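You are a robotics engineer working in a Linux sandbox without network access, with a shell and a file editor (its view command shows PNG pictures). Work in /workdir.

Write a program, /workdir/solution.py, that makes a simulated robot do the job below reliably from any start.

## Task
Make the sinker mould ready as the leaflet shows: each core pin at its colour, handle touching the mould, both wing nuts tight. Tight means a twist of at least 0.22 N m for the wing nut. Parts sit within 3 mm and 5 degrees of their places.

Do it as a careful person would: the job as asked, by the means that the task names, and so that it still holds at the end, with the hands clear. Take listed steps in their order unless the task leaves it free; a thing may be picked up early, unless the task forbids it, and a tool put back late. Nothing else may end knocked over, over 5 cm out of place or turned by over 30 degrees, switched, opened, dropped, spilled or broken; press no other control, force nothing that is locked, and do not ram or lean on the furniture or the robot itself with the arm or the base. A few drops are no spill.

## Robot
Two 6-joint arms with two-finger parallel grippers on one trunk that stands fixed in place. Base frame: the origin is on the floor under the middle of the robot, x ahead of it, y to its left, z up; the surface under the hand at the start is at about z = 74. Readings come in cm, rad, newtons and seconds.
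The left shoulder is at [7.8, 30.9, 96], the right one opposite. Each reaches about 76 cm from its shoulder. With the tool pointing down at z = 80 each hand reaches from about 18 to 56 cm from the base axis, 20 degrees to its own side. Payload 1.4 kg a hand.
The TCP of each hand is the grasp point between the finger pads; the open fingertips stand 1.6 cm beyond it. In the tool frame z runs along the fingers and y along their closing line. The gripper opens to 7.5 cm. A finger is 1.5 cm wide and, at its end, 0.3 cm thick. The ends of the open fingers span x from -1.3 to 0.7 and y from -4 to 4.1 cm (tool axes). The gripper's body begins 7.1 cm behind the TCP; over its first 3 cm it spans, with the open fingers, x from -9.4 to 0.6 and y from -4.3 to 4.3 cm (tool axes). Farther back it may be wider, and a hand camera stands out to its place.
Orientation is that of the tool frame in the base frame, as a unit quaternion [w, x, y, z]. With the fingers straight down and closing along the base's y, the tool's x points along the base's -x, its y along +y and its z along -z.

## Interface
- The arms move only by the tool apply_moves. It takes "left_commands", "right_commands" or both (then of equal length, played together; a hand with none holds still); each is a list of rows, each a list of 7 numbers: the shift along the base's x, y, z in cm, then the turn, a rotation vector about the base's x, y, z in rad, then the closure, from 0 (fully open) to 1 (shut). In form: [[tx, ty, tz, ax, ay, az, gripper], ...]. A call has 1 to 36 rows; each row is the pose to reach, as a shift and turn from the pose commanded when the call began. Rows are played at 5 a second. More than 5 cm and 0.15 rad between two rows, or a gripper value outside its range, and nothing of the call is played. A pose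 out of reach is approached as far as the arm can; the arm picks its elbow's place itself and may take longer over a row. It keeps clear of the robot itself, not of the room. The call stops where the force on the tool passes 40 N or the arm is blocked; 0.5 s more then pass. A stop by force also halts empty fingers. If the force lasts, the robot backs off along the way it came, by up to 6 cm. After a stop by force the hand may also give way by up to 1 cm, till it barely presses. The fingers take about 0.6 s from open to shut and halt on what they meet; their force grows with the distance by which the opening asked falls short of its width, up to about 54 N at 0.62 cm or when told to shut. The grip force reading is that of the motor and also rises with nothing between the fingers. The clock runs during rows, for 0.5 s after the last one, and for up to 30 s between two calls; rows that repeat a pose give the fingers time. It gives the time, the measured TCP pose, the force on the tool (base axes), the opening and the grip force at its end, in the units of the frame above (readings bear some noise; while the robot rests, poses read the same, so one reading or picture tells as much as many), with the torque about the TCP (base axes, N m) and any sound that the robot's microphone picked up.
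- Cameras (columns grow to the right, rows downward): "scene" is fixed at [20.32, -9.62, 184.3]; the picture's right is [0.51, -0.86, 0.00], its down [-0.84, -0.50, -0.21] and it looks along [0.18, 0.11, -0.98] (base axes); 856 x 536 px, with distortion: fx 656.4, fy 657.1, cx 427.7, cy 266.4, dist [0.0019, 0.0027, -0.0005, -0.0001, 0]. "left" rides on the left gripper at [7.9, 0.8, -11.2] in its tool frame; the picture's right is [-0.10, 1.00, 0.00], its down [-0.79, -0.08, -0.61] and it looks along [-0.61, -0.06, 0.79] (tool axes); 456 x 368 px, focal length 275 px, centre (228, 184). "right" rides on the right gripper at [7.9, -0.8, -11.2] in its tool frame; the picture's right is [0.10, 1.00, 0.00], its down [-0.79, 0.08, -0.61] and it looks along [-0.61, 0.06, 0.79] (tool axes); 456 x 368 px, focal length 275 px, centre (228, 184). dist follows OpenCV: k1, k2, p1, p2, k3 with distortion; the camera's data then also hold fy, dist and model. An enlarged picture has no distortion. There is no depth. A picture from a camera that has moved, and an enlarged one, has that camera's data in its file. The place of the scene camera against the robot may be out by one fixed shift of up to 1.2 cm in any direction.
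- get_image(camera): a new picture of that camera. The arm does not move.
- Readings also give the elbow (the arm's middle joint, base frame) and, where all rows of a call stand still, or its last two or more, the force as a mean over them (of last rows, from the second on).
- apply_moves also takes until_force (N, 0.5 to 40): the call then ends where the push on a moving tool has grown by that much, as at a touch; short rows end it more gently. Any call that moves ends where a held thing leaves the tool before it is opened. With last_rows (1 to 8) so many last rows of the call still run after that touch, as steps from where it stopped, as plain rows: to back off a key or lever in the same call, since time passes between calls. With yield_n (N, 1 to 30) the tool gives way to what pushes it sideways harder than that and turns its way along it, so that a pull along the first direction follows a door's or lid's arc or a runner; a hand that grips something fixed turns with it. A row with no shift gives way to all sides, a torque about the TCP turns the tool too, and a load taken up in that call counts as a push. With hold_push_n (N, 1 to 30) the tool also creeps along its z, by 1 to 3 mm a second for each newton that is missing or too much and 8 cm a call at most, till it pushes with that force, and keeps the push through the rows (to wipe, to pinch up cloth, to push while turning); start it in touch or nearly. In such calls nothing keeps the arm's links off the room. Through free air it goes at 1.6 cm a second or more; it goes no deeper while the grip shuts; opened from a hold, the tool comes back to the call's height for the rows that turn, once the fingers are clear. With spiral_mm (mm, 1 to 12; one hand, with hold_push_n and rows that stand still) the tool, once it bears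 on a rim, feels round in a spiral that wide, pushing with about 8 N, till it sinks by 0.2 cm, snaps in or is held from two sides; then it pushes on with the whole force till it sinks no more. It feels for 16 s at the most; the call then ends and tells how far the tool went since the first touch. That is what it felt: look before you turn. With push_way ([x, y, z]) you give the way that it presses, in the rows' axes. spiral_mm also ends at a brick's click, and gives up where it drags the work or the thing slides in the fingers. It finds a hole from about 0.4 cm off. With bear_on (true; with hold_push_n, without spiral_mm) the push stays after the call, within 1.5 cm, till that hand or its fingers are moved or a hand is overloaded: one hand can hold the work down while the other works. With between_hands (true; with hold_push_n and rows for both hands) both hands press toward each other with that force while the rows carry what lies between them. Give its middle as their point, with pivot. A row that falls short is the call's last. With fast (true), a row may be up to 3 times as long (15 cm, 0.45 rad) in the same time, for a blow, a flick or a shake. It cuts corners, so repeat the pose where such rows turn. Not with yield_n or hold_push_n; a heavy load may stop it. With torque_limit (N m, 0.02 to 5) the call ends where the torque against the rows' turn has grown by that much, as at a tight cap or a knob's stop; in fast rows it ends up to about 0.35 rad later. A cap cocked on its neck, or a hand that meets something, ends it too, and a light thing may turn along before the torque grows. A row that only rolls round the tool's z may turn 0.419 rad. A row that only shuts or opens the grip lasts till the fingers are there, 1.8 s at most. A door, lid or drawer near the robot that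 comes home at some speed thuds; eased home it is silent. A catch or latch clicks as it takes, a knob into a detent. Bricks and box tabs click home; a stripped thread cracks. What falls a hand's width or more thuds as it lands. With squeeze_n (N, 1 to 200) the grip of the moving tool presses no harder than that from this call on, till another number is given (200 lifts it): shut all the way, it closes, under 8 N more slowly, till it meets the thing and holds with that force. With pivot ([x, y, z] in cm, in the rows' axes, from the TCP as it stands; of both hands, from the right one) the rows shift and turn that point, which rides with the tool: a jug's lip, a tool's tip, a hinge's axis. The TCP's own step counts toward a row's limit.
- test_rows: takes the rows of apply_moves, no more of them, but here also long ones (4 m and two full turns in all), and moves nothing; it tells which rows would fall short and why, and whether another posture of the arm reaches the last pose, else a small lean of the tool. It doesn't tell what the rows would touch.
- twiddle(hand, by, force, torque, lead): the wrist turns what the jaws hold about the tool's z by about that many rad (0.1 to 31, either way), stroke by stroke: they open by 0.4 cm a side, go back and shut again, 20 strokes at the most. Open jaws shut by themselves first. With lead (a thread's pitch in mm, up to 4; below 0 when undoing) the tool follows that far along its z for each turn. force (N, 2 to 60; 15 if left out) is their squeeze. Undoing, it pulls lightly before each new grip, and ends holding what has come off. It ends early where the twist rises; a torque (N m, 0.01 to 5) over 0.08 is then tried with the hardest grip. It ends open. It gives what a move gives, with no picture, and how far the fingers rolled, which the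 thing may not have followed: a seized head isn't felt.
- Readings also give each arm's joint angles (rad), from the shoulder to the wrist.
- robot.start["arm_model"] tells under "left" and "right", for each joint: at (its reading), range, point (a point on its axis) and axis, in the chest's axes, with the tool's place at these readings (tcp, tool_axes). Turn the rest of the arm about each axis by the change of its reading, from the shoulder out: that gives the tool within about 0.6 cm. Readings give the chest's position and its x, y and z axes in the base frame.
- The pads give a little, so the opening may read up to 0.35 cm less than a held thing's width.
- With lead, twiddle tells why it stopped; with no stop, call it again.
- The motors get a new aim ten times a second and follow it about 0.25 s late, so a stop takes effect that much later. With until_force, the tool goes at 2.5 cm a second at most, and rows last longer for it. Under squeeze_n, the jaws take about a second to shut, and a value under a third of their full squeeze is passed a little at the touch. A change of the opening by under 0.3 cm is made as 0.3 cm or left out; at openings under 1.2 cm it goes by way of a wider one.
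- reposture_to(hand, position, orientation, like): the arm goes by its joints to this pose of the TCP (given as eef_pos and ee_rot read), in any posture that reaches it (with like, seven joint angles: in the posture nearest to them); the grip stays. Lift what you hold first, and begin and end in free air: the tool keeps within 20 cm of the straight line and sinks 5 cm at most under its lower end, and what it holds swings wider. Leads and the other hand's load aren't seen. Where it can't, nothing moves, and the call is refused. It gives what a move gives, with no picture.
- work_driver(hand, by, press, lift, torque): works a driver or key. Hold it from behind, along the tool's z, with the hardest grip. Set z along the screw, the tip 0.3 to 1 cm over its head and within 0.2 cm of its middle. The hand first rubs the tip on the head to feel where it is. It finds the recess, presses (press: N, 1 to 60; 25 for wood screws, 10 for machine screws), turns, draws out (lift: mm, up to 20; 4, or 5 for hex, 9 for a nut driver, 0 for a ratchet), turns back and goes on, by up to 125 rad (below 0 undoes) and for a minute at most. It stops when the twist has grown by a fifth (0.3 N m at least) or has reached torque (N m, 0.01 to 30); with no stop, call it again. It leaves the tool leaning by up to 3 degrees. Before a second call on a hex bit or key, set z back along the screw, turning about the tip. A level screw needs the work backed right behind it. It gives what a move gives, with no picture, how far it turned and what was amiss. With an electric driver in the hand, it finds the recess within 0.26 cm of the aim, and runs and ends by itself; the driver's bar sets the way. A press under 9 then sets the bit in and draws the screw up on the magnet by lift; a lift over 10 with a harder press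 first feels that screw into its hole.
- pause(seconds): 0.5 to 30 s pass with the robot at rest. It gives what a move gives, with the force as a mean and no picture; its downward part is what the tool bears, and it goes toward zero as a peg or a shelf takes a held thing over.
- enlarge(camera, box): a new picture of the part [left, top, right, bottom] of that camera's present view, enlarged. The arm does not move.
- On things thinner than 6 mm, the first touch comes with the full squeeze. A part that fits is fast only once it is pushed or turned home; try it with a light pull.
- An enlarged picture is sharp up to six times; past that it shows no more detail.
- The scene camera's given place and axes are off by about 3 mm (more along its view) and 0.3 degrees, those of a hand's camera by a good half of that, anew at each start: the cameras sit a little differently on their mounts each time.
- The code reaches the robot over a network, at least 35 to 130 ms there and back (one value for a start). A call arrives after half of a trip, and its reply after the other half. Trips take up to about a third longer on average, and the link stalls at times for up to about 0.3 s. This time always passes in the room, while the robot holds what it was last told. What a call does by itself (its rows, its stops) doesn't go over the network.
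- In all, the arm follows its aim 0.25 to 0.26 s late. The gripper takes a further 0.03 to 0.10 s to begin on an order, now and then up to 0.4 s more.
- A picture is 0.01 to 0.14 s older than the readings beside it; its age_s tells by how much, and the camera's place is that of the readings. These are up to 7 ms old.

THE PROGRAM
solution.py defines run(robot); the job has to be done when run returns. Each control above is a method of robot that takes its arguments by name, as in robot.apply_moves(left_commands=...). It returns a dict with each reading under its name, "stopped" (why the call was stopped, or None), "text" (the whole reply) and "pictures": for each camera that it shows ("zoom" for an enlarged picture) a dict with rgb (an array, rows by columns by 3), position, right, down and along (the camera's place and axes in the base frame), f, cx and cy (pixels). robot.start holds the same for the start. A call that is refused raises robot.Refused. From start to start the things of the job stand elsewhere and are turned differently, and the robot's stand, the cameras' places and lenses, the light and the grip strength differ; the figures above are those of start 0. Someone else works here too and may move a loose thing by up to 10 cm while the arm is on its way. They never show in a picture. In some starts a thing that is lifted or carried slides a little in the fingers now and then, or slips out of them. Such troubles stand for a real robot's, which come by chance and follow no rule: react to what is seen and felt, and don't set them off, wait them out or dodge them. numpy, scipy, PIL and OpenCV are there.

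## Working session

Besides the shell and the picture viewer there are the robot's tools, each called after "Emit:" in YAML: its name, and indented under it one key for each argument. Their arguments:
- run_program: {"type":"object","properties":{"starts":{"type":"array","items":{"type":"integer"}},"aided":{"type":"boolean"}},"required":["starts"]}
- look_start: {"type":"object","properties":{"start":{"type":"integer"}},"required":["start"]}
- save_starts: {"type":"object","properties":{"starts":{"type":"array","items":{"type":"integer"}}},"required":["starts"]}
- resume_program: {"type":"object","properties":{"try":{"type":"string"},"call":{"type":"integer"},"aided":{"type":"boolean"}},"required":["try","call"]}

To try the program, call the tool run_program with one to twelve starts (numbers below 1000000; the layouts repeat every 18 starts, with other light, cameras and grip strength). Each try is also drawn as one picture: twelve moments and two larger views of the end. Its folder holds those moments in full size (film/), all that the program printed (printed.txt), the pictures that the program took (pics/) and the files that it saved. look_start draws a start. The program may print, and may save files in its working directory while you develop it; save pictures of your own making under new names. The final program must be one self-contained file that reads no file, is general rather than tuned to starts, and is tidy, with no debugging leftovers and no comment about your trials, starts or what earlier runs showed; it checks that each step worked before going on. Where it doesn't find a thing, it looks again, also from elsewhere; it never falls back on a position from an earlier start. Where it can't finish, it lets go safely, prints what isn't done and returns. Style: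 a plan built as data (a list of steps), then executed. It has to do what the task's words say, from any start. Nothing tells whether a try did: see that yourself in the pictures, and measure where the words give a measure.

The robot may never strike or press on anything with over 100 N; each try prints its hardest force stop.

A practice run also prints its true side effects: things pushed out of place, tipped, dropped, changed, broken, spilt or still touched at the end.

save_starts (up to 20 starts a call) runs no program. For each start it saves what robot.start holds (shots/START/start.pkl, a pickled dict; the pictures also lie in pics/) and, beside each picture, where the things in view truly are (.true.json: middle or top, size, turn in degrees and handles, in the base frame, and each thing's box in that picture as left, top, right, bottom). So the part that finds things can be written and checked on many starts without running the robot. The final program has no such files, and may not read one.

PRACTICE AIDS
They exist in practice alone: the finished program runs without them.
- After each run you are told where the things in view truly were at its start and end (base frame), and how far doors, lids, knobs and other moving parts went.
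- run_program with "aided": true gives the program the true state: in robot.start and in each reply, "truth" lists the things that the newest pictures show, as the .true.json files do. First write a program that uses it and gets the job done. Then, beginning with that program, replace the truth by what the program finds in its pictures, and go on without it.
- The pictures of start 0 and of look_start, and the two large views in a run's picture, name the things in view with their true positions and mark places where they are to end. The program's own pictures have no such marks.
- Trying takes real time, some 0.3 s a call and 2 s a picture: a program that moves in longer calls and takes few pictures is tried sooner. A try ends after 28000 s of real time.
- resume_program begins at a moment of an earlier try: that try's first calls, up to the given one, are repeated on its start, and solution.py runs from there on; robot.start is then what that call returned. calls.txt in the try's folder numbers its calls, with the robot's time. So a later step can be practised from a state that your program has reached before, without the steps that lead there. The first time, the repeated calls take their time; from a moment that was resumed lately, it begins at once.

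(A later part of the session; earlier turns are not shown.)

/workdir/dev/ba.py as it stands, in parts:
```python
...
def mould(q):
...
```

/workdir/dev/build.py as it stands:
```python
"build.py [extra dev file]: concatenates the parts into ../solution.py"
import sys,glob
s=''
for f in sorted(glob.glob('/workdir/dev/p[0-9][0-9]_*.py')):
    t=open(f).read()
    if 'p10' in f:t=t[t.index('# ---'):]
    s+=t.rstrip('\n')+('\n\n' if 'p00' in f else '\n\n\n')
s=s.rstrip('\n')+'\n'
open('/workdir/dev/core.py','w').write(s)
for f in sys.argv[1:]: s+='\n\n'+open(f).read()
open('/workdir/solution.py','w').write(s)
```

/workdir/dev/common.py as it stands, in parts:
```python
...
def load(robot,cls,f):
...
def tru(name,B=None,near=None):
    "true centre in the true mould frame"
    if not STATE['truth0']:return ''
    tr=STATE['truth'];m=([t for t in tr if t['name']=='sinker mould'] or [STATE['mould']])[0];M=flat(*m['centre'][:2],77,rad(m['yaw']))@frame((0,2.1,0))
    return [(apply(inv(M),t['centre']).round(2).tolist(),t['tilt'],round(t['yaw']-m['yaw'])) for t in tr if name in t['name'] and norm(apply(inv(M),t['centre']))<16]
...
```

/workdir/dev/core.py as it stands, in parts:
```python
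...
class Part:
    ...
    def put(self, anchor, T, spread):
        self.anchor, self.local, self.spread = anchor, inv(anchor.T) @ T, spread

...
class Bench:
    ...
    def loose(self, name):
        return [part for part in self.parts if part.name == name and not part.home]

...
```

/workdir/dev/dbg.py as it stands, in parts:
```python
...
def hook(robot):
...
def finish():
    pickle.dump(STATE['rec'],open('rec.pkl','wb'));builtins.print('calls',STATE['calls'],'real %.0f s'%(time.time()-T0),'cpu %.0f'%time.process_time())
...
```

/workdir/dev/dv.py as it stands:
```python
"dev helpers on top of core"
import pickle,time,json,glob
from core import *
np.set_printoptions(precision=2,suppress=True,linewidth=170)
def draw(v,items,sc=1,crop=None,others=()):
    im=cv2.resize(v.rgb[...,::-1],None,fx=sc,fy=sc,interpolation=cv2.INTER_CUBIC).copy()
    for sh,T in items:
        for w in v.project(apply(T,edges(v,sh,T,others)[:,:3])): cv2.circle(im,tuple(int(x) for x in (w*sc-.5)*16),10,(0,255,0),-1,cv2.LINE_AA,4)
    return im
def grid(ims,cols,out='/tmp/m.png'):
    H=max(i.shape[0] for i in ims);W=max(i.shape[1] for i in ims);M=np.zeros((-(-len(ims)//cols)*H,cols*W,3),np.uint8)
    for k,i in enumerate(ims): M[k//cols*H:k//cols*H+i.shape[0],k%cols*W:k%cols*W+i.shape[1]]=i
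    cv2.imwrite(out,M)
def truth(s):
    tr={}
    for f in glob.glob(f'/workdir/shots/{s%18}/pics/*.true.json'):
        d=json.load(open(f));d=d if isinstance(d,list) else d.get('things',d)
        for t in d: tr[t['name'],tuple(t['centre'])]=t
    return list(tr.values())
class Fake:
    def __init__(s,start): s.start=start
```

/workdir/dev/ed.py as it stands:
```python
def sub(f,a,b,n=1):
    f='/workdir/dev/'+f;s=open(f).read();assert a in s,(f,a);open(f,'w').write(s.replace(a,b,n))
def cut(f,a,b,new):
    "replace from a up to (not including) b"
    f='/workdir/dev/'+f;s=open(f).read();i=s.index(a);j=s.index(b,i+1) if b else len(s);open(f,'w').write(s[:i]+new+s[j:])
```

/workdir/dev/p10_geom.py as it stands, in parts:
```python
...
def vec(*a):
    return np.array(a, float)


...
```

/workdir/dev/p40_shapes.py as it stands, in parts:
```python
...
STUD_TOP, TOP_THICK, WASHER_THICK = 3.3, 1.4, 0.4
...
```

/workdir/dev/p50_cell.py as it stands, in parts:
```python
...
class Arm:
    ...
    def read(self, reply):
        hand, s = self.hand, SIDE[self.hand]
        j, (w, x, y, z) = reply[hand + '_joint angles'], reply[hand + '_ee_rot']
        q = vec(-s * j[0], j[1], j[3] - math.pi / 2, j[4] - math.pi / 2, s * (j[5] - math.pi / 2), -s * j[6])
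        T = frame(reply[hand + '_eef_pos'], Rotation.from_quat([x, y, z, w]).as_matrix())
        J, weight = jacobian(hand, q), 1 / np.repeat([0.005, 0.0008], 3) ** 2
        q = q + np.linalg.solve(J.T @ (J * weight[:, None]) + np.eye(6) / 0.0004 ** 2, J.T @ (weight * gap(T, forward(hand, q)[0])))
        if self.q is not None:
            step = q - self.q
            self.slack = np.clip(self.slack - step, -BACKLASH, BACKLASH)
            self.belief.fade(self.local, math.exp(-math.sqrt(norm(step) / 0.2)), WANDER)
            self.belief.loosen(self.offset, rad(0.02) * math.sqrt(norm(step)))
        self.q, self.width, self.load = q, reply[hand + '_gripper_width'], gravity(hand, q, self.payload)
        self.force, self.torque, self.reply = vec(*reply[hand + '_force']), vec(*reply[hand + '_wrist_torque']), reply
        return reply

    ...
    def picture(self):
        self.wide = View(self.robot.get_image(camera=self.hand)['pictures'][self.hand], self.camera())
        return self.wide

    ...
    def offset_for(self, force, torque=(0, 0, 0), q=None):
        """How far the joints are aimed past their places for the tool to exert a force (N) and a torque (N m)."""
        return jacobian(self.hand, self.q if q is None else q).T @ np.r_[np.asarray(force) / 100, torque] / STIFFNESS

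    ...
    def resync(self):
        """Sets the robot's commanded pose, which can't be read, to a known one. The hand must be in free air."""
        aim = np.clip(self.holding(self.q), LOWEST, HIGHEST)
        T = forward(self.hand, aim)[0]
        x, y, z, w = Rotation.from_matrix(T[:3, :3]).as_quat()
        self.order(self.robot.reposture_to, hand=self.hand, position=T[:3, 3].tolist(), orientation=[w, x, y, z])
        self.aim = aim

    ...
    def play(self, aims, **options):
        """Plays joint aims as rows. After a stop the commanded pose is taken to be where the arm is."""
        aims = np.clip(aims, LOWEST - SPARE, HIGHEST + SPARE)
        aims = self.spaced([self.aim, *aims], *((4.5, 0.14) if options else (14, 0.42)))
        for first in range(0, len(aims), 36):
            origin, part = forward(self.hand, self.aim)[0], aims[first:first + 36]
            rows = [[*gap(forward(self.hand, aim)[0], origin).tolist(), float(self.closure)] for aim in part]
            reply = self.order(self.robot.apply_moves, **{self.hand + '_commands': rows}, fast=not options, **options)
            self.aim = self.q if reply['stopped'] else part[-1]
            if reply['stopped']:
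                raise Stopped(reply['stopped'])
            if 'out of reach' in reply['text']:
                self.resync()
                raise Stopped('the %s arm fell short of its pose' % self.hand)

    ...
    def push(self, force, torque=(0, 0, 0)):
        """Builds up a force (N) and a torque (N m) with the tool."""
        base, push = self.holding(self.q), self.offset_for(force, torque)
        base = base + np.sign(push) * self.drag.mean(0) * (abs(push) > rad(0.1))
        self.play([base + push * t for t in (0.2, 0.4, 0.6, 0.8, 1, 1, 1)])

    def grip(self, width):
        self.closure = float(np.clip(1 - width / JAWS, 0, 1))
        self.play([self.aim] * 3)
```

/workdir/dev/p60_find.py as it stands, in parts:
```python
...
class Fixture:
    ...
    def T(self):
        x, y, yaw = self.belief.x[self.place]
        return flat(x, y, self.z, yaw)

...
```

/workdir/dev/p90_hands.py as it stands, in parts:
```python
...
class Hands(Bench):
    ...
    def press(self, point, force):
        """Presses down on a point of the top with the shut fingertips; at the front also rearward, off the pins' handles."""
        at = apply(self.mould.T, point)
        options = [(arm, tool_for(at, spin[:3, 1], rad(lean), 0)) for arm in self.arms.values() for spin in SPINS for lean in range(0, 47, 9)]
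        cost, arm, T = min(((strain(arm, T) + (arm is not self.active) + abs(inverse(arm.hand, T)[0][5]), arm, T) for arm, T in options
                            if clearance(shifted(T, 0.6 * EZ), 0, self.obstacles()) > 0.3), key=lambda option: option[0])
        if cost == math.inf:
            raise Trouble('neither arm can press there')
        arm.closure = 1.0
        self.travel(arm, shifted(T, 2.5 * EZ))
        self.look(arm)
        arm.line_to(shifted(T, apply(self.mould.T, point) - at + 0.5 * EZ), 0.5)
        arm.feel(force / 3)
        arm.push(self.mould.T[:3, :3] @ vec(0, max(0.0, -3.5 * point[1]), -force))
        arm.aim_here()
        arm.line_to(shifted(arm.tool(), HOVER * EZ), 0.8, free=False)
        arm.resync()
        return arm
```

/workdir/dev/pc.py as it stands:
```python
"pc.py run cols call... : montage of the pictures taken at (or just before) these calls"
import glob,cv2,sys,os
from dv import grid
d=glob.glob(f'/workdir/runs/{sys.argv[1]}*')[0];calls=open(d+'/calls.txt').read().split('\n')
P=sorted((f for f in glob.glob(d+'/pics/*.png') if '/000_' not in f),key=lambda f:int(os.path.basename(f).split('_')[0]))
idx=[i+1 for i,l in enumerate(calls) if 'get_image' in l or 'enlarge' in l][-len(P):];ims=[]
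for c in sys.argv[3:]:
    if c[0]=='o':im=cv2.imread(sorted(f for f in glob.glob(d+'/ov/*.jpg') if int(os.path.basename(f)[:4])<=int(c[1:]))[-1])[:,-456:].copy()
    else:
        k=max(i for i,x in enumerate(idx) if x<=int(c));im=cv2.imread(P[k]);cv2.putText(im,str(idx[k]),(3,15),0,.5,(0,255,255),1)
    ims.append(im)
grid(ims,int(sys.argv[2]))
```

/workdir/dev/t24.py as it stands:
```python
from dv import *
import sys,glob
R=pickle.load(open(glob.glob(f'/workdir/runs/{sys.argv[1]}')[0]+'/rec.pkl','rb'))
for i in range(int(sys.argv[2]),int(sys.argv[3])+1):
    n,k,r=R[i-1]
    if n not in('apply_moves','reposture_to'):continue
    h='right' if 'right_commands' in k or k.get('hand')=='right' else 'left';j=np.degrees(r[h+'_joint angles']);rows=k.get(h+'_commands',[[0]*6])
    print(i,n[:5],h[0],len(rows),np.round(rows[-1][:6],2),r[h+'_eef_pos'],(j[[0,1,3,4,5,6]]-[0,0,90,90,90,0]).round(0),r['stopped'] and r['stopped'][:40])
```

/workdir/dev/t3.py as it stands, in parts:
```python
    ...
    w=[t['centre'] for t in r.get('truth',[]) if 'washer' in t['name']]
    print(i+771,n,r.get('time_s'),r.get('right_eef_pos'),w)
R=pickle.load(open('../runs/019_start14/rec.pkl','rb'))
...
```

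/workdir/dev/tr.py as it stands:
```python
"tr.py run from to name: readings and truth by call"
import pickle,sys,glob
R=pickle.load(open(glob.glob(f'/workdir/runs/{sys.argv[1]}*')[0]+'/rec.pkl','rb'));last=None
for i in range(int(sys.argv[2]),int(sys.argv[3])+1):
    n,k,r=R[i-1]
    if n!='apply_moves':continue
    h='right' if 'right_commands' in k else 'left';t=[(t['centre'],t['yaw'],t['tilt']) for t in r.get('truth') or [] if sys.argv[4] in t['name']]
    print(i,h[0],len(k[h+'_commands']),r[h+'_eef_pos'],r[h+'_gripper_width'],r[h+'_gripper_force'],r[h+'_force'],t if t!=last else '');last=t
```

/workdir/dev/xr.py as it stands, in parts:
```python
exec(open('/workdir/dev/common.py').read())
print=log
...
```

```bash
cd /workdir/dev; W=200 N=60 ./L 032_start17 591 670 "sight|> pick"; ./r tr.py 032_start17 595 645 "mould top" | cut -c1-170
```

```text
[591 370s] < miss yellow pin [ 0.02 -0.03  0.01][-1.1  0.5 -0.6] [([7.57, -1.24, 0.0], 20, 0)] 
[591 370s] CHECKPOINT before top within reach
[591 370s] CHECKPOINT before top on the mould
[592 370s]   fix mould left q 0.99 n 390 [-0.01 -0.    0.01] [-0.03  0.01  0.02]
[593 371s] < miss dowel None [([-9.83, 1.46, -0.2], 0, 181)] 
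[595 372s]   fix mould left q 0.96 n 252 [-0.26 -0.16 -0.07] [ 0.02  0.26 -0.24]
[596 372s] < miss dowel [ 0.03 -0.    0.05][ 1.  -0.2  0.5] [([-9.83, 1.46, -0.2], 0, 181)] 
[597 373s] < miss dowel [ 0.01 -0.01 -0.03][-0.9  1.2 -0.1] [([9.78, 1.64, -0.2], 0, 260)] 
[598 373s] < miss blue pin [0.03 0.   0.02][-0.4  0.4 -0. ] [([-7.43, -1.26, 0.0], 0, 1)] 
[599 373s] < miss red pin [ 0.01 -0.    0.01][-0.5  1.3 -0. ] [([-4.53, -1.26, 0.0], 0, 1)] 
[600 374s] < miss yellow pin [ 0.  0. -0.][-0.4 -1.6  0. ] [([-1.53, -1.25, 0.0], 0, 1)] 
[601 374s] < miss red pin [ 0.01 -0.01  0.01][-0.   2.1  0.2] [([1.57, -1.24, 0.0], 0, 1)] 
[602 374s] < miss blue pin [ 0.02 -0.02  0.04][-0.2  0.5 -0.2] [([4.57, -1.24, 0.0], 0, 1)] 
[603 375s] < miss yellow pin [ 0.   -0.04  0.01][ 0.1  0.  -0.4] [([7.57, -1.24, 0.0], 20, 0)] 
[603 375s] < plan_route top [ 53.1 -27.3  76.9] tilt 0 yaw -94 right cost 2.5 lean 30 w 5.6 open 7.5 rel 7.0 goal lean 0 goal lean 30 stop None 
[606 378s]   fix clamp board right q 1.00 n 55 [-0.06 -0.06 -0.07] [-0.13  0.14 -0.04]
[609 380s]   fix clamp board right q 1.00 n 47 [-0.01 -0.02 -0.03] [-0.04  0.02 -0.01]
[611 380s]   fix clamp board right none 30
[611 380s]   fix mould right q 0.92 n 85 [ 0.03 -0.02 -0.03] [ 0.02  0.03 -0.02]
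[617 384s]   fix clamp board right q 1.00 n 43 [-0.07 -0.01 -0.03] [-0.04  0.11  0.01]
[617 384s] < pick w 5.57 held [0.55 0.02 1.79] vs plan [-0.01  0.02 -0.02  0.01  0.    0.03] 
[620 387s]   fix mould right none 0
[620 387s]   fix clamp board right none 0
[620 387s]   fix pin board right q 0.99 n 44 [-0.24  0.07 -0.13] [-0.08  0.15  0.12]
[628 392s]   fix mould right none 1
[628 392s]   fix pin board right q 0.74 n 105 [-0.16  0.07  0.  ] [0.   0.03 0.13]
[634 395s]   fix mould right none 21
[634 395s]   fix pin board right q 0.80 n 115 [-0.02  0.01  0.02] [0.02 0.02 0.04]
[634 395s] X align Trouble('the mould is not where it was')
[634 395s] X engage Trouble('the mould is not where it was')
[634 395s] top on the mould: the mould is not where it was
[636 397s] < comes_up False 
[642 401s]   fix mould right q 0.56 n 259 [-0.14  0.35  0.27] [ 0.19 -0.05  0.24]
[642 401s]   fix clamp board right none 0
[642 401s]   fix pin board right q 0.84 n 377 [-0.07  0.07  0.09] [ 0.02 -0.05  0.09]
[644 404s]   fix mould right q 0.70 n 423 [0.08 0.06 0.13] [ 0.14 -0.13 -0.01]
[644 404s]   fix clamp board right none 26
[644 404s]   fix pin board right q 0.91 n 367 [-0.05  0.05  0.06] [0.   0.02 0.06]
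[644 414s] recognise [47.25  6.16 81.78] -> ('top', array([51.81,  5.54, 76.27]), 39, -92) cpu 11.9
[644 414s] < refind None cpu 12
[644 414s] < recover None cpu 12
[644 414s] CHECKPOINT before top on the mould
[645 416s]   fix mould right q 0.84 n 415 [0.03 0.   0.04] [ 0.02  0.   -0.  ]
[645 416s]   fix clamp board right none 27
[645 416s]   fix pin board right q 0.88 n 350 [0.01 0.03 0.05] [-0.01  0.02  0.02]
[646 417s] < miss dowel [-0.    0.    0.08][-1.3 -0.1  0.1] [([-9.83, 1.56, -0.2], 0, 183)] 
[647 417s] < miss dowel [ 0.01 -0.    0.02][-1.8  0.1  0.2] [([9.78, 1.64, -0.2], 0, 259)] 
[648 417s] < miss blue pin GONE [] 
[650 418s]   fix mould right q 0.75 n 165 [-0.03  0.07  0.04] [ 0.12 -0.01 -0.06]
[651 419s] < miss blue pin GONE [] 
[653 420s]   fix mould right q 0.64 n 134 [-0.03  0.08  0.09] [ 0.12 -0.   -0.01]
[654 421s] < miss blue pin GONE [] 
[656 422s]   fix mould right q 0.81 n 227 [ 0.08 -0.01  0.08] [ 0.12 -0.08 -0.08]
[657 423s] < miss blue pin GONE [] 
[657 423s] < mend False 
[657 423s] < mend False 
[657 423s] < mend False 
[659 424s]   fix mould right q 0.68 n 164 [-0.09 -0.01 -0.05] [-0.05  0.14 -0.02]
[662 426s]   fix mould right q 0.85 n 334 [0.05 0.   0.07] [ 0.06 -0.07 -0.  ]
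[663 428s] recognise [42.93 13.57 77.  ] -> ('blue pin', array([39.  , 13.59, 75.48]), 73, 86) cpu 2.4
604 l 17 [27.27, 48.14, 96.96] 2.86 0.0 [-0.6, -0.7, -0.6] [([53.6, -27.3, 76.9], -94.0, 0)]
605 r 22 [53.44, -28.01, 81.75] 7.5 0.0 [-0.2, -0.2, 0.0] 
607 r 6 [53.47, -27.97, 79.95] 7.5 0.1 [4.6, -0.4, -0.6] 
608 r 3 [53.56, -27.79, 80.04] 7.5 0.0 [5.0, -0.9, -0.5] 
610 r 5 [53.5, -27.79, 78.46] 7.5 0.0 [7.6, -1.4, 0.0] 
612 r 3 [53.49, -27.79, 78.19] 7.5 0.1 [-5.3, 1.4, -0.1] 
613 r 3 [53.48, -27.82, 78.21] 7.5 0.1 [5.7, -0.1, 0.8] 
614 r 3 [53.6, -27.79, 78.22] 7.5 0.0 [0.7, -0.1, 1.1] 
615 r 3 [53.6, -27.79, 78.22] 5.57 56.6 [0.0, 0.2, -0.5] 
616 r 9 [53.62, -27.86, 81.29] 5.57 57.5 [5.2, -1.4, -6.0] [([53.6, -27.3, 79.8], -94.0, 0)]
618 r 27 [47.62, 6.2, 86.11] 5.57 57.3 [-6.0, -4.9, -5.9] [([47.7, 6.2, 84.1], -91.0, 1)]
621 r 7 [47.77, 6.51, 84.53] 5.57 57.1 [-4.1, -3.5, -5.6] [([47.9, 6.3, 82.6], -91.0, 2)]
622 r 3 [47.83, 6.44, 84.46] 5.57 57.0 [-2.8, -1.5, -3.9] [([47.9, 6.3, 82.5], -92.0, 1)]
623 r 3 [47.69, 6.29, 83.64] 5.57 57.2 [-11.2, -6.7, -6.5] [([47.8, 6.1, 81.7], -92.0, 1)]
624 r 3 [47.72, 6.31, 83.69] 5.57 57.0 [5.0, 2.9, -3.3] [([47.8, 6.2, 81.7], -92.0, 1)]
625 r 3 [47.72, 6.28, 83.66] 5.57 56.9 [-3.2, -1.0, -6.1] [([47.8, 6.1, 81.7], -92.0, 1)]
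626 r 3 [47.77, 6.25, 83.63] 5.57 57.5 [-3.1, -3.0, -5.2] 
629 r 3 [47.72, 6.31, 83.69] 5.57 57.5 [-2.0, -1.2, -4.7] [([47.7, 6.2, 81.7], -92.0, 1)]
630 r 3 [47.7, 6.31, 83.65] 5.57 56.7 [1.8, 0.2, -5.3] [([47.7, 6.2, 81.6], -92.0, 0)]
631 r 3 [47.69, 6.39, 83.65] 5.57 56.5 [8.3, 5.7, -3.6] [([47.7, 6.3, 81.6], -92.0, 1)]
632 r 3 [47.66, 6.4, 83.53] 5.57 57.3 [7.1, 5.1, -4.4] [([47.7, 6.2, 81.5], -92.0, 0)]
635 r 11 [47.44, 6.17, 85.37] 5.57 56.5 [3.3, 3.4, -7.4] [([47.4, 6.0, 83.3], -92.0, 1)]
636 r 7 [47.76, 6.44, 83.79] 5.57 56.8 [4.1, 3.6, -3.7] [([47.8, 6.3, 81.8], -92.0, 1)]
637 r 1 [47.29, 6.06, 83.14] 5.57 57.0 [1.8, 1.0, -2.6] [([47.3, 6.0, 81.3], -92.0, 1)]
638 r 3 [47.28, 6.06, 83.13] 6.97 0.1 [-4.0, -3.3, -2.2] [([52.3, 5.6, 76.3], -92.0, 39)]
639 r 8 [47.18, 5.96, 85.66] 6.97 0.1 [-5.0, -2.0, -2.4] 
641 r 9 [43.22, -3.49, 95.43] 6.97 0.0 [3.1, 1.6, 0.2] 
643 r 14 [36.61, 5.18, 96.11] 6.97 0.1 [0.6, 0.9, 0.1] 
```

```bash
cd /workdir/dev; ./r pc.py 032_start17 3 617 619 627 633 642 644; ./r t24.py "032_start17" 616 637 | cut -c1-150
```

```text
616 apply r 9 [ 1.16  0.25  5.67  0.02 -0.06  0.  ] [53.62, -27.86, 81.29] [ -3.  51. -21. -32. -30. -89.] None
618 apply r 27 [-6.04 34.82  4.51  0.07 -0.01  0.06] [47.62, 6.2, 86.11] [ 37.  54. -35. -42. -24. -48.] None
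621 apply r 7 [ 0.05  0.22 -1.65 -0.    0.    0.  ] [47.77, 6.51, 84.53] [ 37.  55. -33. -45. -24. -48.] None
622 apply r 3 [-0.02  0.06 -0.38  0.    0.    0.  ] [47.83, 6.44, 84.46] [ 37.  55. -33. -45. -23. -47.] None
623 apply r 3 [ 0.05 -0.02 -0.    0.   -0.   -0.  ] [47.69, 6.29, 83.64] [ 37.  56. -33. -45. -23. -47.] None
624 apply r 3 [ 0.04 -0.02  0.15  0.   -0.   -0.  ] [47.72, 6.31, 83.69] [ 37.  56. -33. -45. -23. -47.] None
625 apply r 3 [ 0.   -0.01 -0.17 -0.    0.   -0.  ] [47.72, 6.28, 83.66] [ 37.  56. -33. -45. -23. -47.] None
626 apply r 3 [ 0.01 -0.03  0.   -0.   -0.    0.  ] [47.77, 6.25, 83.63] [ 37.  56. -33. -45. -23. -47.] None
629 apply r 3 [-0.08  0.1   0.02  0.01  0.01  0.  ] [47.72, 6.31, 83.69] [ 37.  56. -33. -45. -24. -47.] None
630 apply r 3 [ 0.03 -0.04 -0.   -0.   -0.   -0.  ] [47.7, 6.31, 83.65] [ 37.  56. -33. -45. -24. -47.] None
631 apply r 3 [ 0.03 -0.03 -0.   -0.   -0.   -0.  ] [47.69, 6.39, 83.65] [ 37.  56. -33. -45. -24. -47.] None
632 apply r 3 [-0.01  0.08  0.    0.   -0.    0.  ] [47.66, 6.4, 83.53] [ 37.  56. -33. -45. -24. -47.] None
635 apply r 11 [-0.16 -0.19  3.55 -0.   -0.   -0.  ] [47.44, 6.17, 85.37] [ 37.  56. -37. -40. -24. -47.] None
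636 apply r 7 [ 0.2   0.11 -3.51 -0.    0.   -0.  ] [47.76, 6.44, 83.79] [ 37.  56. -34. -45. -24. -47.] None
637 apply r 1 [-1.09 -1.1  -2.63 -0.06  0.06 -0.01] [47.29, 6.06, 83.14] [ 37.  56. -33. -45. -24. -47.] None
```

View /tmp/m.png

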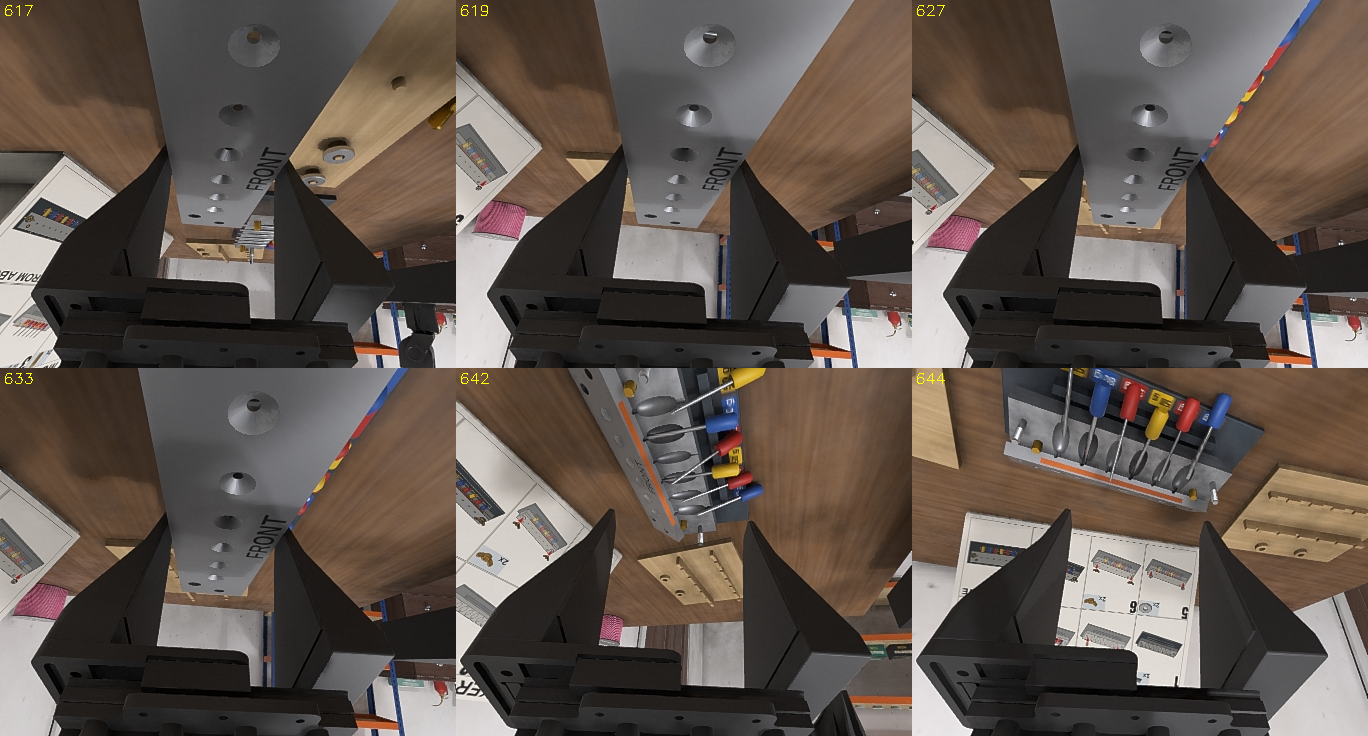

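```bash
cd /workdir/dev; ./r tr.py 032_start1 1562 1572 "sinker" | cut -c1-150; ./r t24.py "032_start1" 1564 1571 | cut -c1-150;./r tr.py 031_start13 1514 1521 "sinker" | cut -c1-150; W=170 N=40 ./L 032_start16 625 725 "  (fix|sight)|> pick|miss (dowel|blue|red|yellow)"
```

```text
1562 r 3 [45.66, -10.28, 81.06] 3.96 55.7 [1.8, 1.1, 0.8] [([44.6, 1.4, 77.1], -93.0, 0)]
1563 r 36 [45.37, -10.28, 81.06] 3.96 55.8 [0.3, 0.4, -0.1] 
1564 r 1 [45.37, -10.27, 81.06] 3.96 55.7 [-0.6, 0.4, 0.2] 
1565 r 3 [45.38, -10.28, 81.06] 6.76 0.0 [-0.6, -0.6, -0.7] 
1566 r 8 [45.18, -10.39, 84.11] 6.76 0.0 [-2.9, -1.5, -1.1] 
1568 r 16 [45.25, -10.0, 82.96] 4.37 0.1 [-1.5, -1.8, -0.6] 
1572 r 29 [45.51, -10.27, 82.98] 4.37 0.0 [-1.3, -0.7, 0.3] 
1565 apply l 9 [ 0.    0.08 -4.29 -0.   -0.    0.  ] [40.72, 16.98, 77.69] [  20.   22.   46. -105.   -1.    3.] None
1566 apply l 4 [ 1.02  0.22 -0.63  0.01  0.03 -0.02] [41.44, 17.23, 77.53] [  19.   24.   44. -103.   -1.    2.] None
1567 apply l 4 [ 1.98  0.37  0.62  0.02 -0.05  0.02] [41.45, 17.4, 77.3] [  19.   25.   43. -101.   -1.    2.] None
1568 apply l 4 [ 2.99 -0.63  2.08 -0.03 -0.12  0.03] [41.54, 17.38, 77.3] [  19.   25.   43. -101.   -1.    2.] None
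1569 apply l 4 [ 2.29  0.03  1.82 -0.01 -0.09  0.01] [41.65, 17.38, 77.35] [  19.   25.   43. -101.   -1.    2.] None
1570 apply l 4 [ 2.13 -0.01  2.03 -0.02 -0.09  0.02] [41.75, 17.41, 77.39] [  19.   25.   43. -101.   -1.    2.] None
1571 apply l 4 [ 1.95 -0.02  2.19 -0.01 -0.09  0.01] [43.33, 17.66, 77.49] [  18.   26.   42. -104.   -0.    1.] stopped in row 4 (left hand): the arm
[641 428s] < align [-0.09  0.15  3.74] z-axis [0. 0. 1.] F [ 6.2  3.6 -3.1] [([-0.12, 0.1, 4.5], 0, 0)] 
[645 434s] < engage [ 0.14 -0.07  2.35] z-axis [-0.02  0.02  1.  ] F [-12.3  -9.4  -4.6] [([0.1, -0.09, 3.1], 1, 0)] 
[649 443s] < sink [-0.03 -0.09  0.55] z-axis [0.   0.01 1.  ] F [3.3 1.7 2.3] [([0.09, 0.01, 1.4], 0, 0)] 
[661 452s] < press [([-0.02, 0.1, 1.0], 7, 0)] 
[662 453s] < miss top [-0.   -0.04  0.28][-7.3 -0.1 -0.1] [([-0.02, 0.1, 1.0], 7, 0)] 
[664 454s] < miss top [-0.   -0.01  0.29][-7.   0.2  0. ] [([-0.02, 0.1, 1.0], 7, 0)] 
[666 455s] < miss top [-0.03 -0.03  0.29][-6.4  0.  -0.1] [([-0.02, 0.1, 1.0], 7, 0)] 
[668 457s] < miss top [ 0.01 -0.02  0.32][-7.3  0.1  0. ] [([-0.02, 0.1, 1.0], 7, 0)] 
[676 464s] < press [([-0.02, 0.1, 1.0], 7, 0)] 
[677 464s] < mend True 
[677 465s] < miss top [ 0.02 -0.03  0.3 ][-7.  -0.1 -0.1] [([-0.02, 0.1, 1.0], 7, 0)] 
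[679 466s] < miss top [ 0.   -0.02  0.29][-6.8  0.2  0.1] [([-0.02, 0.1, 1.0], 7, 0)] 
[681 467s] < miss top [-0.02 -0.02  0.28][-6.2  0.1 -0. ] [([-0.02, 0.1, 1.0], 7, 0)] 
[683 469s] < miss top [ 0.01 -0.02  0.32][-7.2  0.1  0. ] [([-0.02, 0.1, 1.0], 7, 0)] 
[691 476s] < press [([-0.01, 0.0, 1.0], 7, 0)] 
[692 477s] < mend True 
[692 477s] < miss top [ 0.   -0.03  0.27][-7.  -0.1 -0.2] [([-0.01, 0.0, 1.0], 7, 0)] 
[694 478s] < miss top [-0.   -0.02  0.29][-6.8  0.2  0.1] [([-0.01, 0.0, 1.0], 7, 0)] 
[696 479s] < miss top [-0.02 -0.02  0.27][-6.1  0.1 -0.1] [([-0.01, 0.0, 1.0], 7, 0)] 
[698 481s] < miss top [ 0.01 -0.02  0.32][-7.1  0.2  0.1] [([-0.01, 0.0, 1.0], 7, 0)] 
[706 488s] < press [([-0.01, 0.0, 1.0], 7, 0)] 
[707 488s] < mend True 
[707 488s] < miss top [ 0.02 -0.02  0.27][-6.8 -0.  -0.2] [([-0.01, 0.0, 1.0], 7, 0)] 
[709 490s] < miss top [ 0.   -0.01  0.29][-6.6  0.1  0.1] [([-0.01, 0.0, 1.0], 7, 0)] 
[711 491s] < miss top [-0.02 -0.02  0.26][-5.9  0.2 -0. ] [([-0.01, 0.0, 1.0], 7, 0)] 
[713 493s] < miss top [ 0.02 -0.02  0.31][-7.   0.1  0. ] [([-0.01, 0.0, 1.0], 7, 0)] 
[717 505s] recognise [45.92  2.1  77.7 ] -> ('top', array([45.93,  2.08, 78.04]), 7, -91) cpu 8.9
[717 505s] < refind None cpu 9
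[717 505s] top on the mould: not as it should be: top on the mould
[721 508s] < recover None 
[721 508s] CHECKPOINT before top on the mouldTraceback (most recent call last):
  File "/workdir/dev/tr.py", line 5, in <module>
    n,k,r=R[i-1]
          ~^^^^^
IndexError: list index out of range
```

```bash
cd /workdir/dev; sed -i 's#glob.glob(f./workdir/runs/{sys.argv\[1\]}\*.)\[0\]#sorted(glob.glob(f"/workdir/runs/{sys.argv[1]}*"))[0]#' tr.py pc.py; for d in ../runs/0{29,30,31,32}*; do echo $d; grep -E "plan_route top|< pick w 5|< sink|< press" $d/log.txt | sed -E 's/\] \[-?0.*F .*\] \[\(/ /; s/top \[.*yaw [-0-9]+//; s/z-axis//; s/vs plan.*//; s/cpu.*//; s/^\[([0-9]+) [0-9]+s\] </\1/; s/goal lean 0//' | tr '\n' ';' | cut -c1-520; echo; done
```

```text
../runs/029_start1
565 plan_route  right cost 3.9 lean 28 w 5.8 open 7.5 rel 7.2  goal lean 28 stop None ;577 pick w 5.7 held [0.34 0.18 1.84] ;606 sink [ 0.02 -0.05  0.75]  [-0.01  0.01  1.  ] F [ 8.9  7.2 -4.7] [([-0.07, -0.1, 1.5], 1, 0)] ;618 press [([-0.06, 0.0, 1.0], 7, 0)] ;633 press [([-0.06, 0.0, 1.0], 7, 0)] ;648 press [([-0.06, 0.0, 1.0], 7, 0)] ;663 press [([-0.07, -0.1, 0.7], 0, 0)] ;

../runs/029_start12
563 plan_route  right cost 4.9 lean 28 w 5.8 open 7.5 rel 7.2  goal lean 28 stop None ;576 pick w 5.68 held [0.47 0.17 1.86] ;591 sink [-0.04 -0.07  0.75]  [-0.01  0.    1.  ] F [ 2.5  0.8 -5.4] [([-0.1, 0.0, 1.4], 0, 0)] ;603 press [([-0.1, 0.1, 1.0], 7, 0)] ;618 press [([0.0, 0.1, 1.0], 7, 0)] ;633 press [([0.0, 0.1, 1.0], 7, 0)] ;648 press [([0.0, 0.0, 0.7], 0, 0)] ;

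../runs/029_start15
583 plan_route  right cost 4.6 lean 28 w 5.8 open 7.5 rel 7.2  goal lean 28 stop None ;603 pick w 5.73 held [0.44 0.16 1.69] ;635 sink [ 0.05 -0.16  0.71]  [-0.    0.01  1.  ] F [ 3.1  2.7 -5.1] [([0.13, -0.09, 1.4], 0, 0)] ;647 press [([0.13, 0.01, 1.0], 7, 0)] ;662 press [([0.13, 0.01, 1.0], 7, 0)] ;677 press [([0.03, 0.0, 0.7], 0, 0)] ;

../runs/029_start16
633 plan_route  right cost 1.4 lean 16 w 5.6 open 7.5 rel 7.0  goal lean 16 stop None ;645 pick w 5.57 held [0.2  0.02 1.79] ;664 sink [0.04 0.04 0.22]  [0. 0. 1.] F [ 9.   7.  -4.5] [([0.08, 0.11, 1.0], 0, 0)] ;676 press [([0.09, 0.01, 0.7], 0, 0)] ;

../runs/029_start17
641 plan_route  right cost 2.2 lean 24 w 5.6 open 7.5 rel 7.0  goal lean 24 stop None ;653 pick w 5.57 held [0.52 0.01 1.91] ;682 sink [-0.03 -0.14  0.48]  [0.   0.01 1.  ] F [-6.9 -4.8  0.1] [([-0.07, -0.1, 1.4], 0, 0)] ;694 press [([0.03, 0.0, 1.0], 7, 0)] ;709 press [([0.03, 0.0, 0.7], 0, 0)] ;

../runs/029_start8
569 plan_route  right cost 1.8 lean 0 w 5.6 open 7.5 rel 7.0  goal lean 0 stop [ 30. -18.  74.] ;580 pick w 5.6 held [0.04 0.02 1.7 ] ;590 plan_route  left cost 6.7 lean 46 w 5.6 open 7.5 rel 7.0  goal lean 46 stop None ;604 pick w 5.57 held [ 0.86 -0.04  1.63] ;654 plan_route  left cost 7.4 lean 46 w 5.6 open 7.5 rel 7.0  goal lean 46 stop None ;664 pick w 5.57 held [ 0.67 -0.01  1.7 ] ;727 plan_route  left cost 7.5 lean 46 w 5.6 open 7.5 rel 7.0  goal lean 46 stop None ;745 pick w 5.57 held [ 0.63 -0.01  1.7 ] ;7

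../runs/030_start12
658 plan_route  right cost 3.4 lean 14 w 5.8 open 7.5 rel 7.2  goal lean 14 stop None ;673 pick w 5.73 held [0.03 0.18 1.73] ;698 sink [ 0.04 -0.1   0.61]  [0.   0.01 1.  ] F [ 2.9  3.6 -6.4] [([-0.01, 0.0, 1.3], 1, 0)] ;710 press [([-0.01, 0.0, 0.7], 0, 0)] ;

../runs/030_start13

../runs/030_start17

../runs/030_start8
679 plan_route  right cost 1.8 lean 0 w 5.6 open 7.5 rel 7.0  goal lean 0 stop [28.  0. 74.] ;691 pick w 5.6 held [ 0.02 -0.    1.84] ;713 plan_route  right cost 2.2 lean 16 w 5.6 open 7.5 rel 7.0  goal lean 22 stop None ;725 pick w 5.57 held [0.38 0.02 1.74] ;746 sink [-0.05 -0.04  0.34]  [0. 0. 1.] F [-3.6 -2.  -5.5] [([0.02, 0.1, 1.1], 0, 0)] ;758 press [([0.03, 0.0, 0.7], 0, 0)] ;

../runs/031_start13
747 plan_route  right cost 3.6 lean 14 w 5.7 open 7.5 rel 7.1  goal lean 14 stop None ;758 pick w 5.69 held [-0.21  0.11  1.64] ;785 sink [-0.07 -0.16  0.9 ]  [-0.    0.01  1.  ] F [-6. -6. -2.] [([0.0, -0.1, 1.5], 2, 0)] ;797 press [([0.1, 0.0, 1.0], 7, 0)] ;812 press [([0.1, 0.0, 1.0], 7, 0)] ;827 press [([0.1, 0.1, 0.7], 0, 0)] ;

../runs/032_start1
764 plan_route  right cost 3.5 lean 21 w 5.8 open 7.5 rel 7.2  goal lean 21 stop None ;778 pick w 5.7 held [0.19 0.18 1.78] ;794 sink [ 0.03 -0.07  0.75]  [-0.    0.01  1.  ] F [ 2.2  1.2 -6.1] [([0.11, -0.0, 1.4], 0, 0)] ;806 press [([0.11, -0.0, 1.0], 7, 0)] ;821 press [([0.01, 0.0, 1.0], 7, 0)] ;836 press [([0.02, 0.1, 0.7], 0, 1)] ;

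../runs/032_start16
606 plan_route  right cost 1.8 lean 16 w 5.6 open 7.5 rel 7.0  goal lean 16 stop None ;624 pick w 5.59 held [0.42 0.   1.99] ;649 sink [-0.03 -0.09  0.55]  [0.   0.01 1.  ] F [3.3 1.7 2.3] [([0.09, 0.01, 1.4], 0, 0)] ;661 press [([-0.02, 0.1, 1.0], 7, 0)] ;676 press [([-0.02, 0.1, 1.0], 7, 0)] ;691 press [([-0.01, 0.0, 1.0], 7, 0)] ;706 press [([-0.01, 0.0, 1.0], 7, 0)] ;752 plan_route  left cost 1.7 lean 25 w 5.6 open 7.5 rel 7.0  goal lean 24 stop None ;764 pick w 5.57 held [ 0.42 -0.01  1.86] ;806 sink [-0.23 -0

../runs/032_start17
603 plan_route  right cost 2.5 lean 30 w 5.6 open 7.5 rel 7.0  goal lean 30 stop None ;617 pick w 5.57 held [0.55 0.02 1.79] ;

../runs/032_start3
581 plan_route  right cost 3.1 lean 8 w 5.7 open 7.5 rel 7.1  goal lean 8 stop None ;600 pick w 5.7 held [-0.01  0.11  1.62] ;640 sink [-0.02  0.03  1.31]  [-0.01  0.    1.  ] F [ 2.1  1.3 -5.5] [([0.13, 0.01, 2.0], 1, 0)] ;652 press [([0.13, 0.01, 1.0], 7, 0)] ;667 press [([0.03, 0.0, 0.7], 0, 0)] ;
```

```bash
cd /workdir/dev; cat > e.py <<'E'
from ed import *
sub('p50_cell.py','''    def grip(self, width):''','''    def rock(self, force, sway):
        """Keeps up a force (N) while adding another one to and fro, which eases what friction holds."""
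        base = self.aim
        self.play([base + self.offset_for(sway * way) for way in (0.5, 1, 1, -1, -1) + (1, 1, -1, -1) * 4] + [base] * 2)

    def grip(self, width):''')
sub('p90_hands.py','''        arm.push(self.mould.T[:3, :3] @ vec(0, max(0.0, -3.5 * point[1]), -force))
''','''        arm.push(self.mould.T[:3, :3] @ vec(0, max(0.0, -2.5 * point[1]), -force))
        arm.rock(0, self.mould.T[:3, 0] * 0.5 * force)
''')
E
./r e.py; cat > x1.py <<'E'
exec(open('/workdir/dev/common.py').read())
def run(robot):
    hook(robot);B=load(robot,Job,'/workdir/runs/032_start16/ck721.pkl')
    top=B.loose('top')[0];top.put(B.mould,B.mould.T,top.spread);top.home=True
    for i in range(2):
        a=B.press(vec(0,-1.7,TOP_THICK),12);a.picture();print(tru('top'),[t[0][1] for t in tru('pin')])
    for n,k,r in STATE['rec'][:9]:
        if n=='apply_moves':print(r[a.hand+'_eef_pos'],r[a.hand+'_force'],r['stopped'])
    finish()
E
python build.py x1.py
```

```text
(no output)
```

Emit:
resume_program:
  try: "032_start16"
  call: 721
  aided: true

```text
start 16: the program crashed; ended at 901 s after 5 calls; force stops 1, the hardest at 40 N; side effects: none; picture: runs/033_start16/film.png
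truly, at the start (base frame, cm): sinker mould middle [44.6, 1.4, 77.1], turned -93.0 degrees; blue core pin middle [46.7, 33.2, 76.8], turned -97.0 degrees; red core pin middle [47.1, 36.8, 76.8], turned -97.0 degrees; yellow core pin middle [47.5, 40.4, 76.8], turned -97.0 degrees; red core pin middle [45.4, 22.5, 76.8], turned -97.0 degrees; blue core pin middle [46.2, 29.6, 76.8], turned -97.0 degrees; yellow core pin middle [45.8, 26.1, 76.8], turned -97.0 degrees; brass dowel middle [55.4, 34.4, 76.6], turned 83.0 degrees; brass dowel middle [57.0, -2.6, 75.4], turned 12.0 degrees; mould top middle [55.1, -34.9, 76.9], turned -109.0 degrees; thick washer middle [49.9, -22.5, 76.1], turned 71.0 degrees; thick washer middle [48.2, -27.2, 76.1], turned 71.0 degrees; wing nut middle [40.6, -29.1, 74.8], turned -104.0 degrees; wing nut middle [38.5, -37.2, 74.8], turned 87.0 degrees; pin board middle [47.7, 31.3, 75.5], turned -97.0 degrees; clamp board middle [50.9, -33.4, 75.2], turned -109.0 degrees
truly, at the end (base frame, cm): sinker mould middle [44.7, 1.4, 77.1], turned -93.0 degrees; blue core pin middle [45.3, -3.2, 77.0], turned -93.0 degrees; red core pin middle [45.4, -0.2, 77.0], turned -93.0 degrees; yellow core pin middle [45.1, -6.2, 77.0], turned -93.0 degrees; red core pin middle [45.7, 5.8, 77.0], turned -93.0 degrees; blue core pin middle [45.9, 8.8, 77.0], turned -93.0 degrees; yellow core pin middle [45.6, 2.8, 77.0], turned -93.0 degrees; brass dowel middle [47.8, -8.6, 76.8], turned 52.0 degrees; mould top middle [46.7, 1.3, 77.7], turned -93.0 degrees; thick washer middle [49.9, -22.5, 76.1], turned 71.0 degrees; thick washer middle [48.2, -27.2, 76.1], turned 71.0 degrees; wing nut middle [40.6, -29.1, 74.8], turned -104.0 degrees; wing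 nut middle [38.5, -37.2, 74.8], turned 87.0 degrees; pin board middle [47.7, 31.3, 75.5], turned -97.0 degrees; leaflet middle [79.4, 2.6, 87.3], turned -100.0 degrees; clamp board middle [50.9, -33.4, 75.2], turned -109.0 degrees
Traceback (most recent call last):
  File "solution.py", line 2544, in run
    a=B.press(vec(0,-1.7,TOP_THICK),12);a.picture();print(tru('top'),[t[0][1] for t in tru('pin')])
  File "solution.py", line 2034, in press
    arm.push(self.mould.T[:3, :3] @ vec(0, max(0.0, -2.5 * point[1]), -force))
    ~~~~~~~~^^^^^^^^^^^^^^^^^^^^^^^^^^^^^^^^^^^^^^^^^^^^^^^^^^^^^^^^^^^^^^^^^^
  File "solution.py", line 872, in push
    self.play([base + push * t for t in (0.2, 0.4, 0.6, 0.8, 1, 1, 1)])
    ~~~~~~~~~^^^^^^^^^^^^^^^^^^^^^^^^^^^^^^^^^^^^^^^^^^^^^^^^^^^^^^^^^^
  File "solution.py", line 779, in play
    raise Stopped(reply['stopped'])
<run_path>.Stopped: stopped in row 6 (right hand): the force on the tool passed its limit at 40 N (the readings are from after the stop); the commanded pose is now the measured one
```

```bash
cd /workdir/dev; tail -6 ../runs/033_start16/calls.txt | cut -c1-250; ./r tr.py 032_start16 655 707 "mould top" | grep -E "^\S+ r (7|6) " | cut -c1-120; ./r t24.py 032_start16 669 676 | cut -c1-140; cat > x1.py <<'E'
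exec(open('/workdir/dev/common.py').read())
def run(robot):
    hook(robot);B=load(robot,Job,'/workdir/runs/032_start16/ck721.pkl')
    top=B.loose('top')[0];top.put(B.mould,B.mould.T,top.spread);top.home=True
    try:
        a=B.press(vec(0,-1.7,TOP_THICK),12);a.picture();print(tru('top'),[t[0][1] for t in tru('pin')])
    except Trouble as e:print(e)
    for n,k,r in STATE['rec'][:9]:
        if n=='apply_moves':print(r['right_eef_pos'],np.degrees(r['right_joint angles']).round(),r['right_force'],r['stopped'],[(t['centre'],t['tilt']) for t in r.get('truth') or [] if 'top' in t['name']])
    finish()
E
python build.py x1.py
```

```text
721 891.5 s reposture_to
722 895.1 s apply_moves
723 895.2 s get_image
724 897.3 s apply_moves
725 899.1 s apply_moves
726 900.7 s apply_moves
656 r 7 [45.16, 1.32, 80.81] 0.0 42.6 [0.7, -1.0, 1.6] [([46.7, 1.3, 78.0], -93.0, 7)]
657 r 6 [45.14, 1.23, 80.69] 0.0 42.4 [-4.8, -2.4, 4.5] 
658 r 7 [45.71, 0.91, 80.52] 0.0 42.5 [-1.1, 3.6, 15.1] [([46.8, 1.3, 78.0], -93.0, 7)]
671 r 7 [44.98, 0.96, 80.82] 0.0 41.6 [-1.0, -0.5, 1.3] 
672 r 6 [44.93, 0.9, 80.7] 0.0 42.4 [0.1, 0.7, 7.2] 
673 r 7 [45.22, 0.64, 80.53] 0.0 42.6 [-5.6, 1.2, 15.0] 
686 r 7 [45.02, 1.86, 80.83] 0.0 42.2 [0.0, 0.2, 2.3] 
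687 r 6 [44.96, 1.79, 80.69] 0.0 42.4 [-5.1, -4.7, 6.9] 
688 r 7 [45.23, 1.57, 80.49] 0.0 42.5 [-5.3, 1.0, 15.4] 
701 r 7 [45.02, 1.94, 80.82] 0.0 42.4 [-0.9, 0.0, 0.7] 
702 r 6 [44.94, 1.92, 80.68] 0.0 42.4 [-5.7, -3.9, 7.0] 
703 r 7 [45.32, 1.68, 80.49] 0.0 42.4 [-4.5, 1.4, 15.7] 
669 apply r 12 [  6.91   0.03 -10.17  -0.01   0.02   0.63] [45.04, 0.78, 82.61] [ 38.  50. -21. -46.  -2.  -6.] None
671 apply r 7 [-0.08  0.11 -1.95  0.    0.    0.  ] [44.98, 0.96, 80.82] [ 38.  51. -19. -49.  -3.  -6.] None
672 apply r 6 [-1.25 -1.08 -2.71 -0.05  0.06 -0.01] [44.93, 0.9, 80.7] [ 38.  51. -19. -49.  -2.  -6.] None
673 apply r 7 [ 2.48 -2.07 -2.32 -0.05 -0.08 -0.02] [45.22, 0.64, 80.53] [ 38.  51. -19. -50.  -2.  -6.] None
674 apply r 1 [-0.98  2.75  4.82  0.09  0.01  0.02] [45.14, 0.81, 80.77] [ 38.  51. -19. -50.  -2.  -6.] None
675 apply r 8 [-0.08  0.18  3.72  0.01 -0.    0.  ] [45.04, 0.81, 83.82] [ 38.  49. -23. -44.  -2.  -6.] None
676 repos r 1 [0 0 0 0 0 0] [45.01, 0.83, 83.79] [ 38.  49. -23. -44.  -2.  -6.] None
```

Emit:
resume_program:
  try: "032_start16"
  call: 721
  aided: true

```text
start 16: the program ran to its end; ended at 910 s after 10 calls; force stops 0; side effects: none; picture: runs/034_start16/film.png
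truly, at the start (base frame, cm): sinker mould middle [44.6, 1.4, 77.1], turned -93.0 degrees; blue core pin middle [46.7, 33.2, 76.8], turned -97.0 degrees; red core pin middle [47.1, 36.8, 76.8], turned -97.0 degrees; yellow core pin middle [47.5, 40.4, 76.8], turned -97.0 degrees; red core pin middle [45.4, 22.5, 76.8], turned -97.0 degrees; blue core pin middle [46.2, 29.6, 76.8], turned -97.0 degrees; yellow core pin middle [45.8, 26.1, 76.8], turned -97.0 degrees; brass dowel middle [55.4, 34.4, 76.6], turned 83.0 degrees; brass dowel middle [57.0, -2.6, 75.4], turned 12.0 degrees; mould top middle [55.1, -34.9, 76.9], turned -109.0 degrees; thick washer middle [49.9, -22.5, 76.1], turned 71.0 degrees; thick washer middle [48.2, -27.2, 76.1], turned 71.0 degrees; wing nut middle [40.6, -29.1, 74.8], turned -104.0 degrees; wing nut middle [38.5, -37.2, 74.8], turned 87.0 degrees; pin board middle [47.7, 31.3, 75.5], turned -97.0 degrees; clamp board middle [50.9, -33.4, 75.2], turned -109.0 degrees
truly, at the end (base frame, cm): sinker mould middle [44.7, 1.4, 77.1], turned -93.0 degrees; blue core pin middle [45.3, -3.2, 77.0], turned -93.0 degrees; red core pin middle [45.4, -0.2, 77.0], turned -93.0 degrees; yellow core pin middle [45.1, -6.2, 77.0], turned -93.0 degrees; red core pin middle [45.7, 5.8, 77.0], turned -93.0 degrees; blue core pin middle [45.9, 8.8, 77.0], turned -93.0 degrees; yellow core pin middle [45.6, 2.8, 77.0], turned -93.0 degrees; brass dowel middle [47.8, -8.6, 76.8], turned 52.0 degrees; mould top middle [46.7, 1.3, 77.7], turned -93.0 degrees; thick washer middle [49.9, -22.5, 76.1], turned 71.0 degrees; thick washer middle [48.2, -27.2, 76.1], turned 71.0 degrees; wing nut middle [40.6, -29.1, 74.8], turned -104.0 degrees; wing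 nut middle [38.5, -37.2, 74.8], turned 87.0 degrees; pin board middle [47.7, 31.3, 75.5], turned -97.0 degrees; leaflet middle [79.4, 2.6, 87.3], turned -100.0 degrees; clamp board middle [50.9, -33.4, 75.2], turned -109.0 degrees
[([-0.0, -0.1, 0.7], 0, 0)] [-1.26, -1.32, -1.3, -1.33, -1.29, -1.27]
[45.1, 1.21, 82.7] [38. 50.  0. 68. 44. 88. -5.] [-5.6, -3.5, -1.1] None [([46.8, 1.3, 78.0], 7)]
[45.05, 1.41, 80.81] [39. 52.  0. 69. 41. 88. -6.] [0.4, 0.3, 0.2] None [([46.8, 1.3, 78.0], 7)]
[45.01, 1.34, 80.66] [39. 52.  0. 69. 41. 88. -6.] [-3.3, -2.8, 6.8] None [([46.8, 1.3, 78.0], 7)]
[45.38, 0.94, 79.97] [38. 52.  0. 70. 40. 89. -6.] [-2.0, 1.5, 15.1] None [([46.7, 1.3, 77.7], 0)]
[45.41, 0.94, 79.96] [38. 52.  0. 70. 40. 88. -6.] [-7.2, -1.8, 15.1] None [([46.7, 1.3, 77.7], 0)]
[45.36, 1.14, 80.21] [38. 52.  0. 69. 40. 88. -6.] [-3.5, -2.8, 0.8] None [([46.7, 1.3, 77.7], 0)]
[45.32, 1.09, 83.29] [38. 50.  0. 66. 46. 88. -6.] [2.9, 2.5, 0.5] None [([46.7, 1.3, 77.7], 0)]
calls 731 real 11 s cpu 1
```

```bash
cd /workdir/dev; sed -n '650,655p' ../runs/032_start16/calls.txt; cat > x1.py <<'E'
exec(open('/workdir/dev/common.py').read())
def run(robot):
    hook(robot);B=load(robot,Job,'/workdir/runs/032_start16/ck721.pkl');a=B.arms['right'];a.read(robot.start);a.resync()
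    top=B.loose('top')[0];top.put(B.mould,B.mould.T,top.spread);top.home=True
    for i in range(3):
      try:
        a=B.press(vec(0,-1.7,TOP_THICK),10);a.picture();print(tru('top'),[t[0][1] for t in tru('pin')])
        if tru('top')[0][1]<2:break
      except Trouble as e:print(e);break
    for n,k,r in STATE['rec'][:9]:
        if n=='apply_moves':print(r['right_eef_pos'],r['right_force'],r['stopped'],[(t['centre'],t['tilt']) for t in r.get('truth') or [] if 'top' in t['name']])
    finish()
E
python build.py x1.py
```

```text
650 774.3 s apply_moves
651 776.1 s apply_moves
652 778.3 s apply_moves
653 779.1 s reposture_to
654 783.1 s apply_moves
655 783.2 s get_image
```

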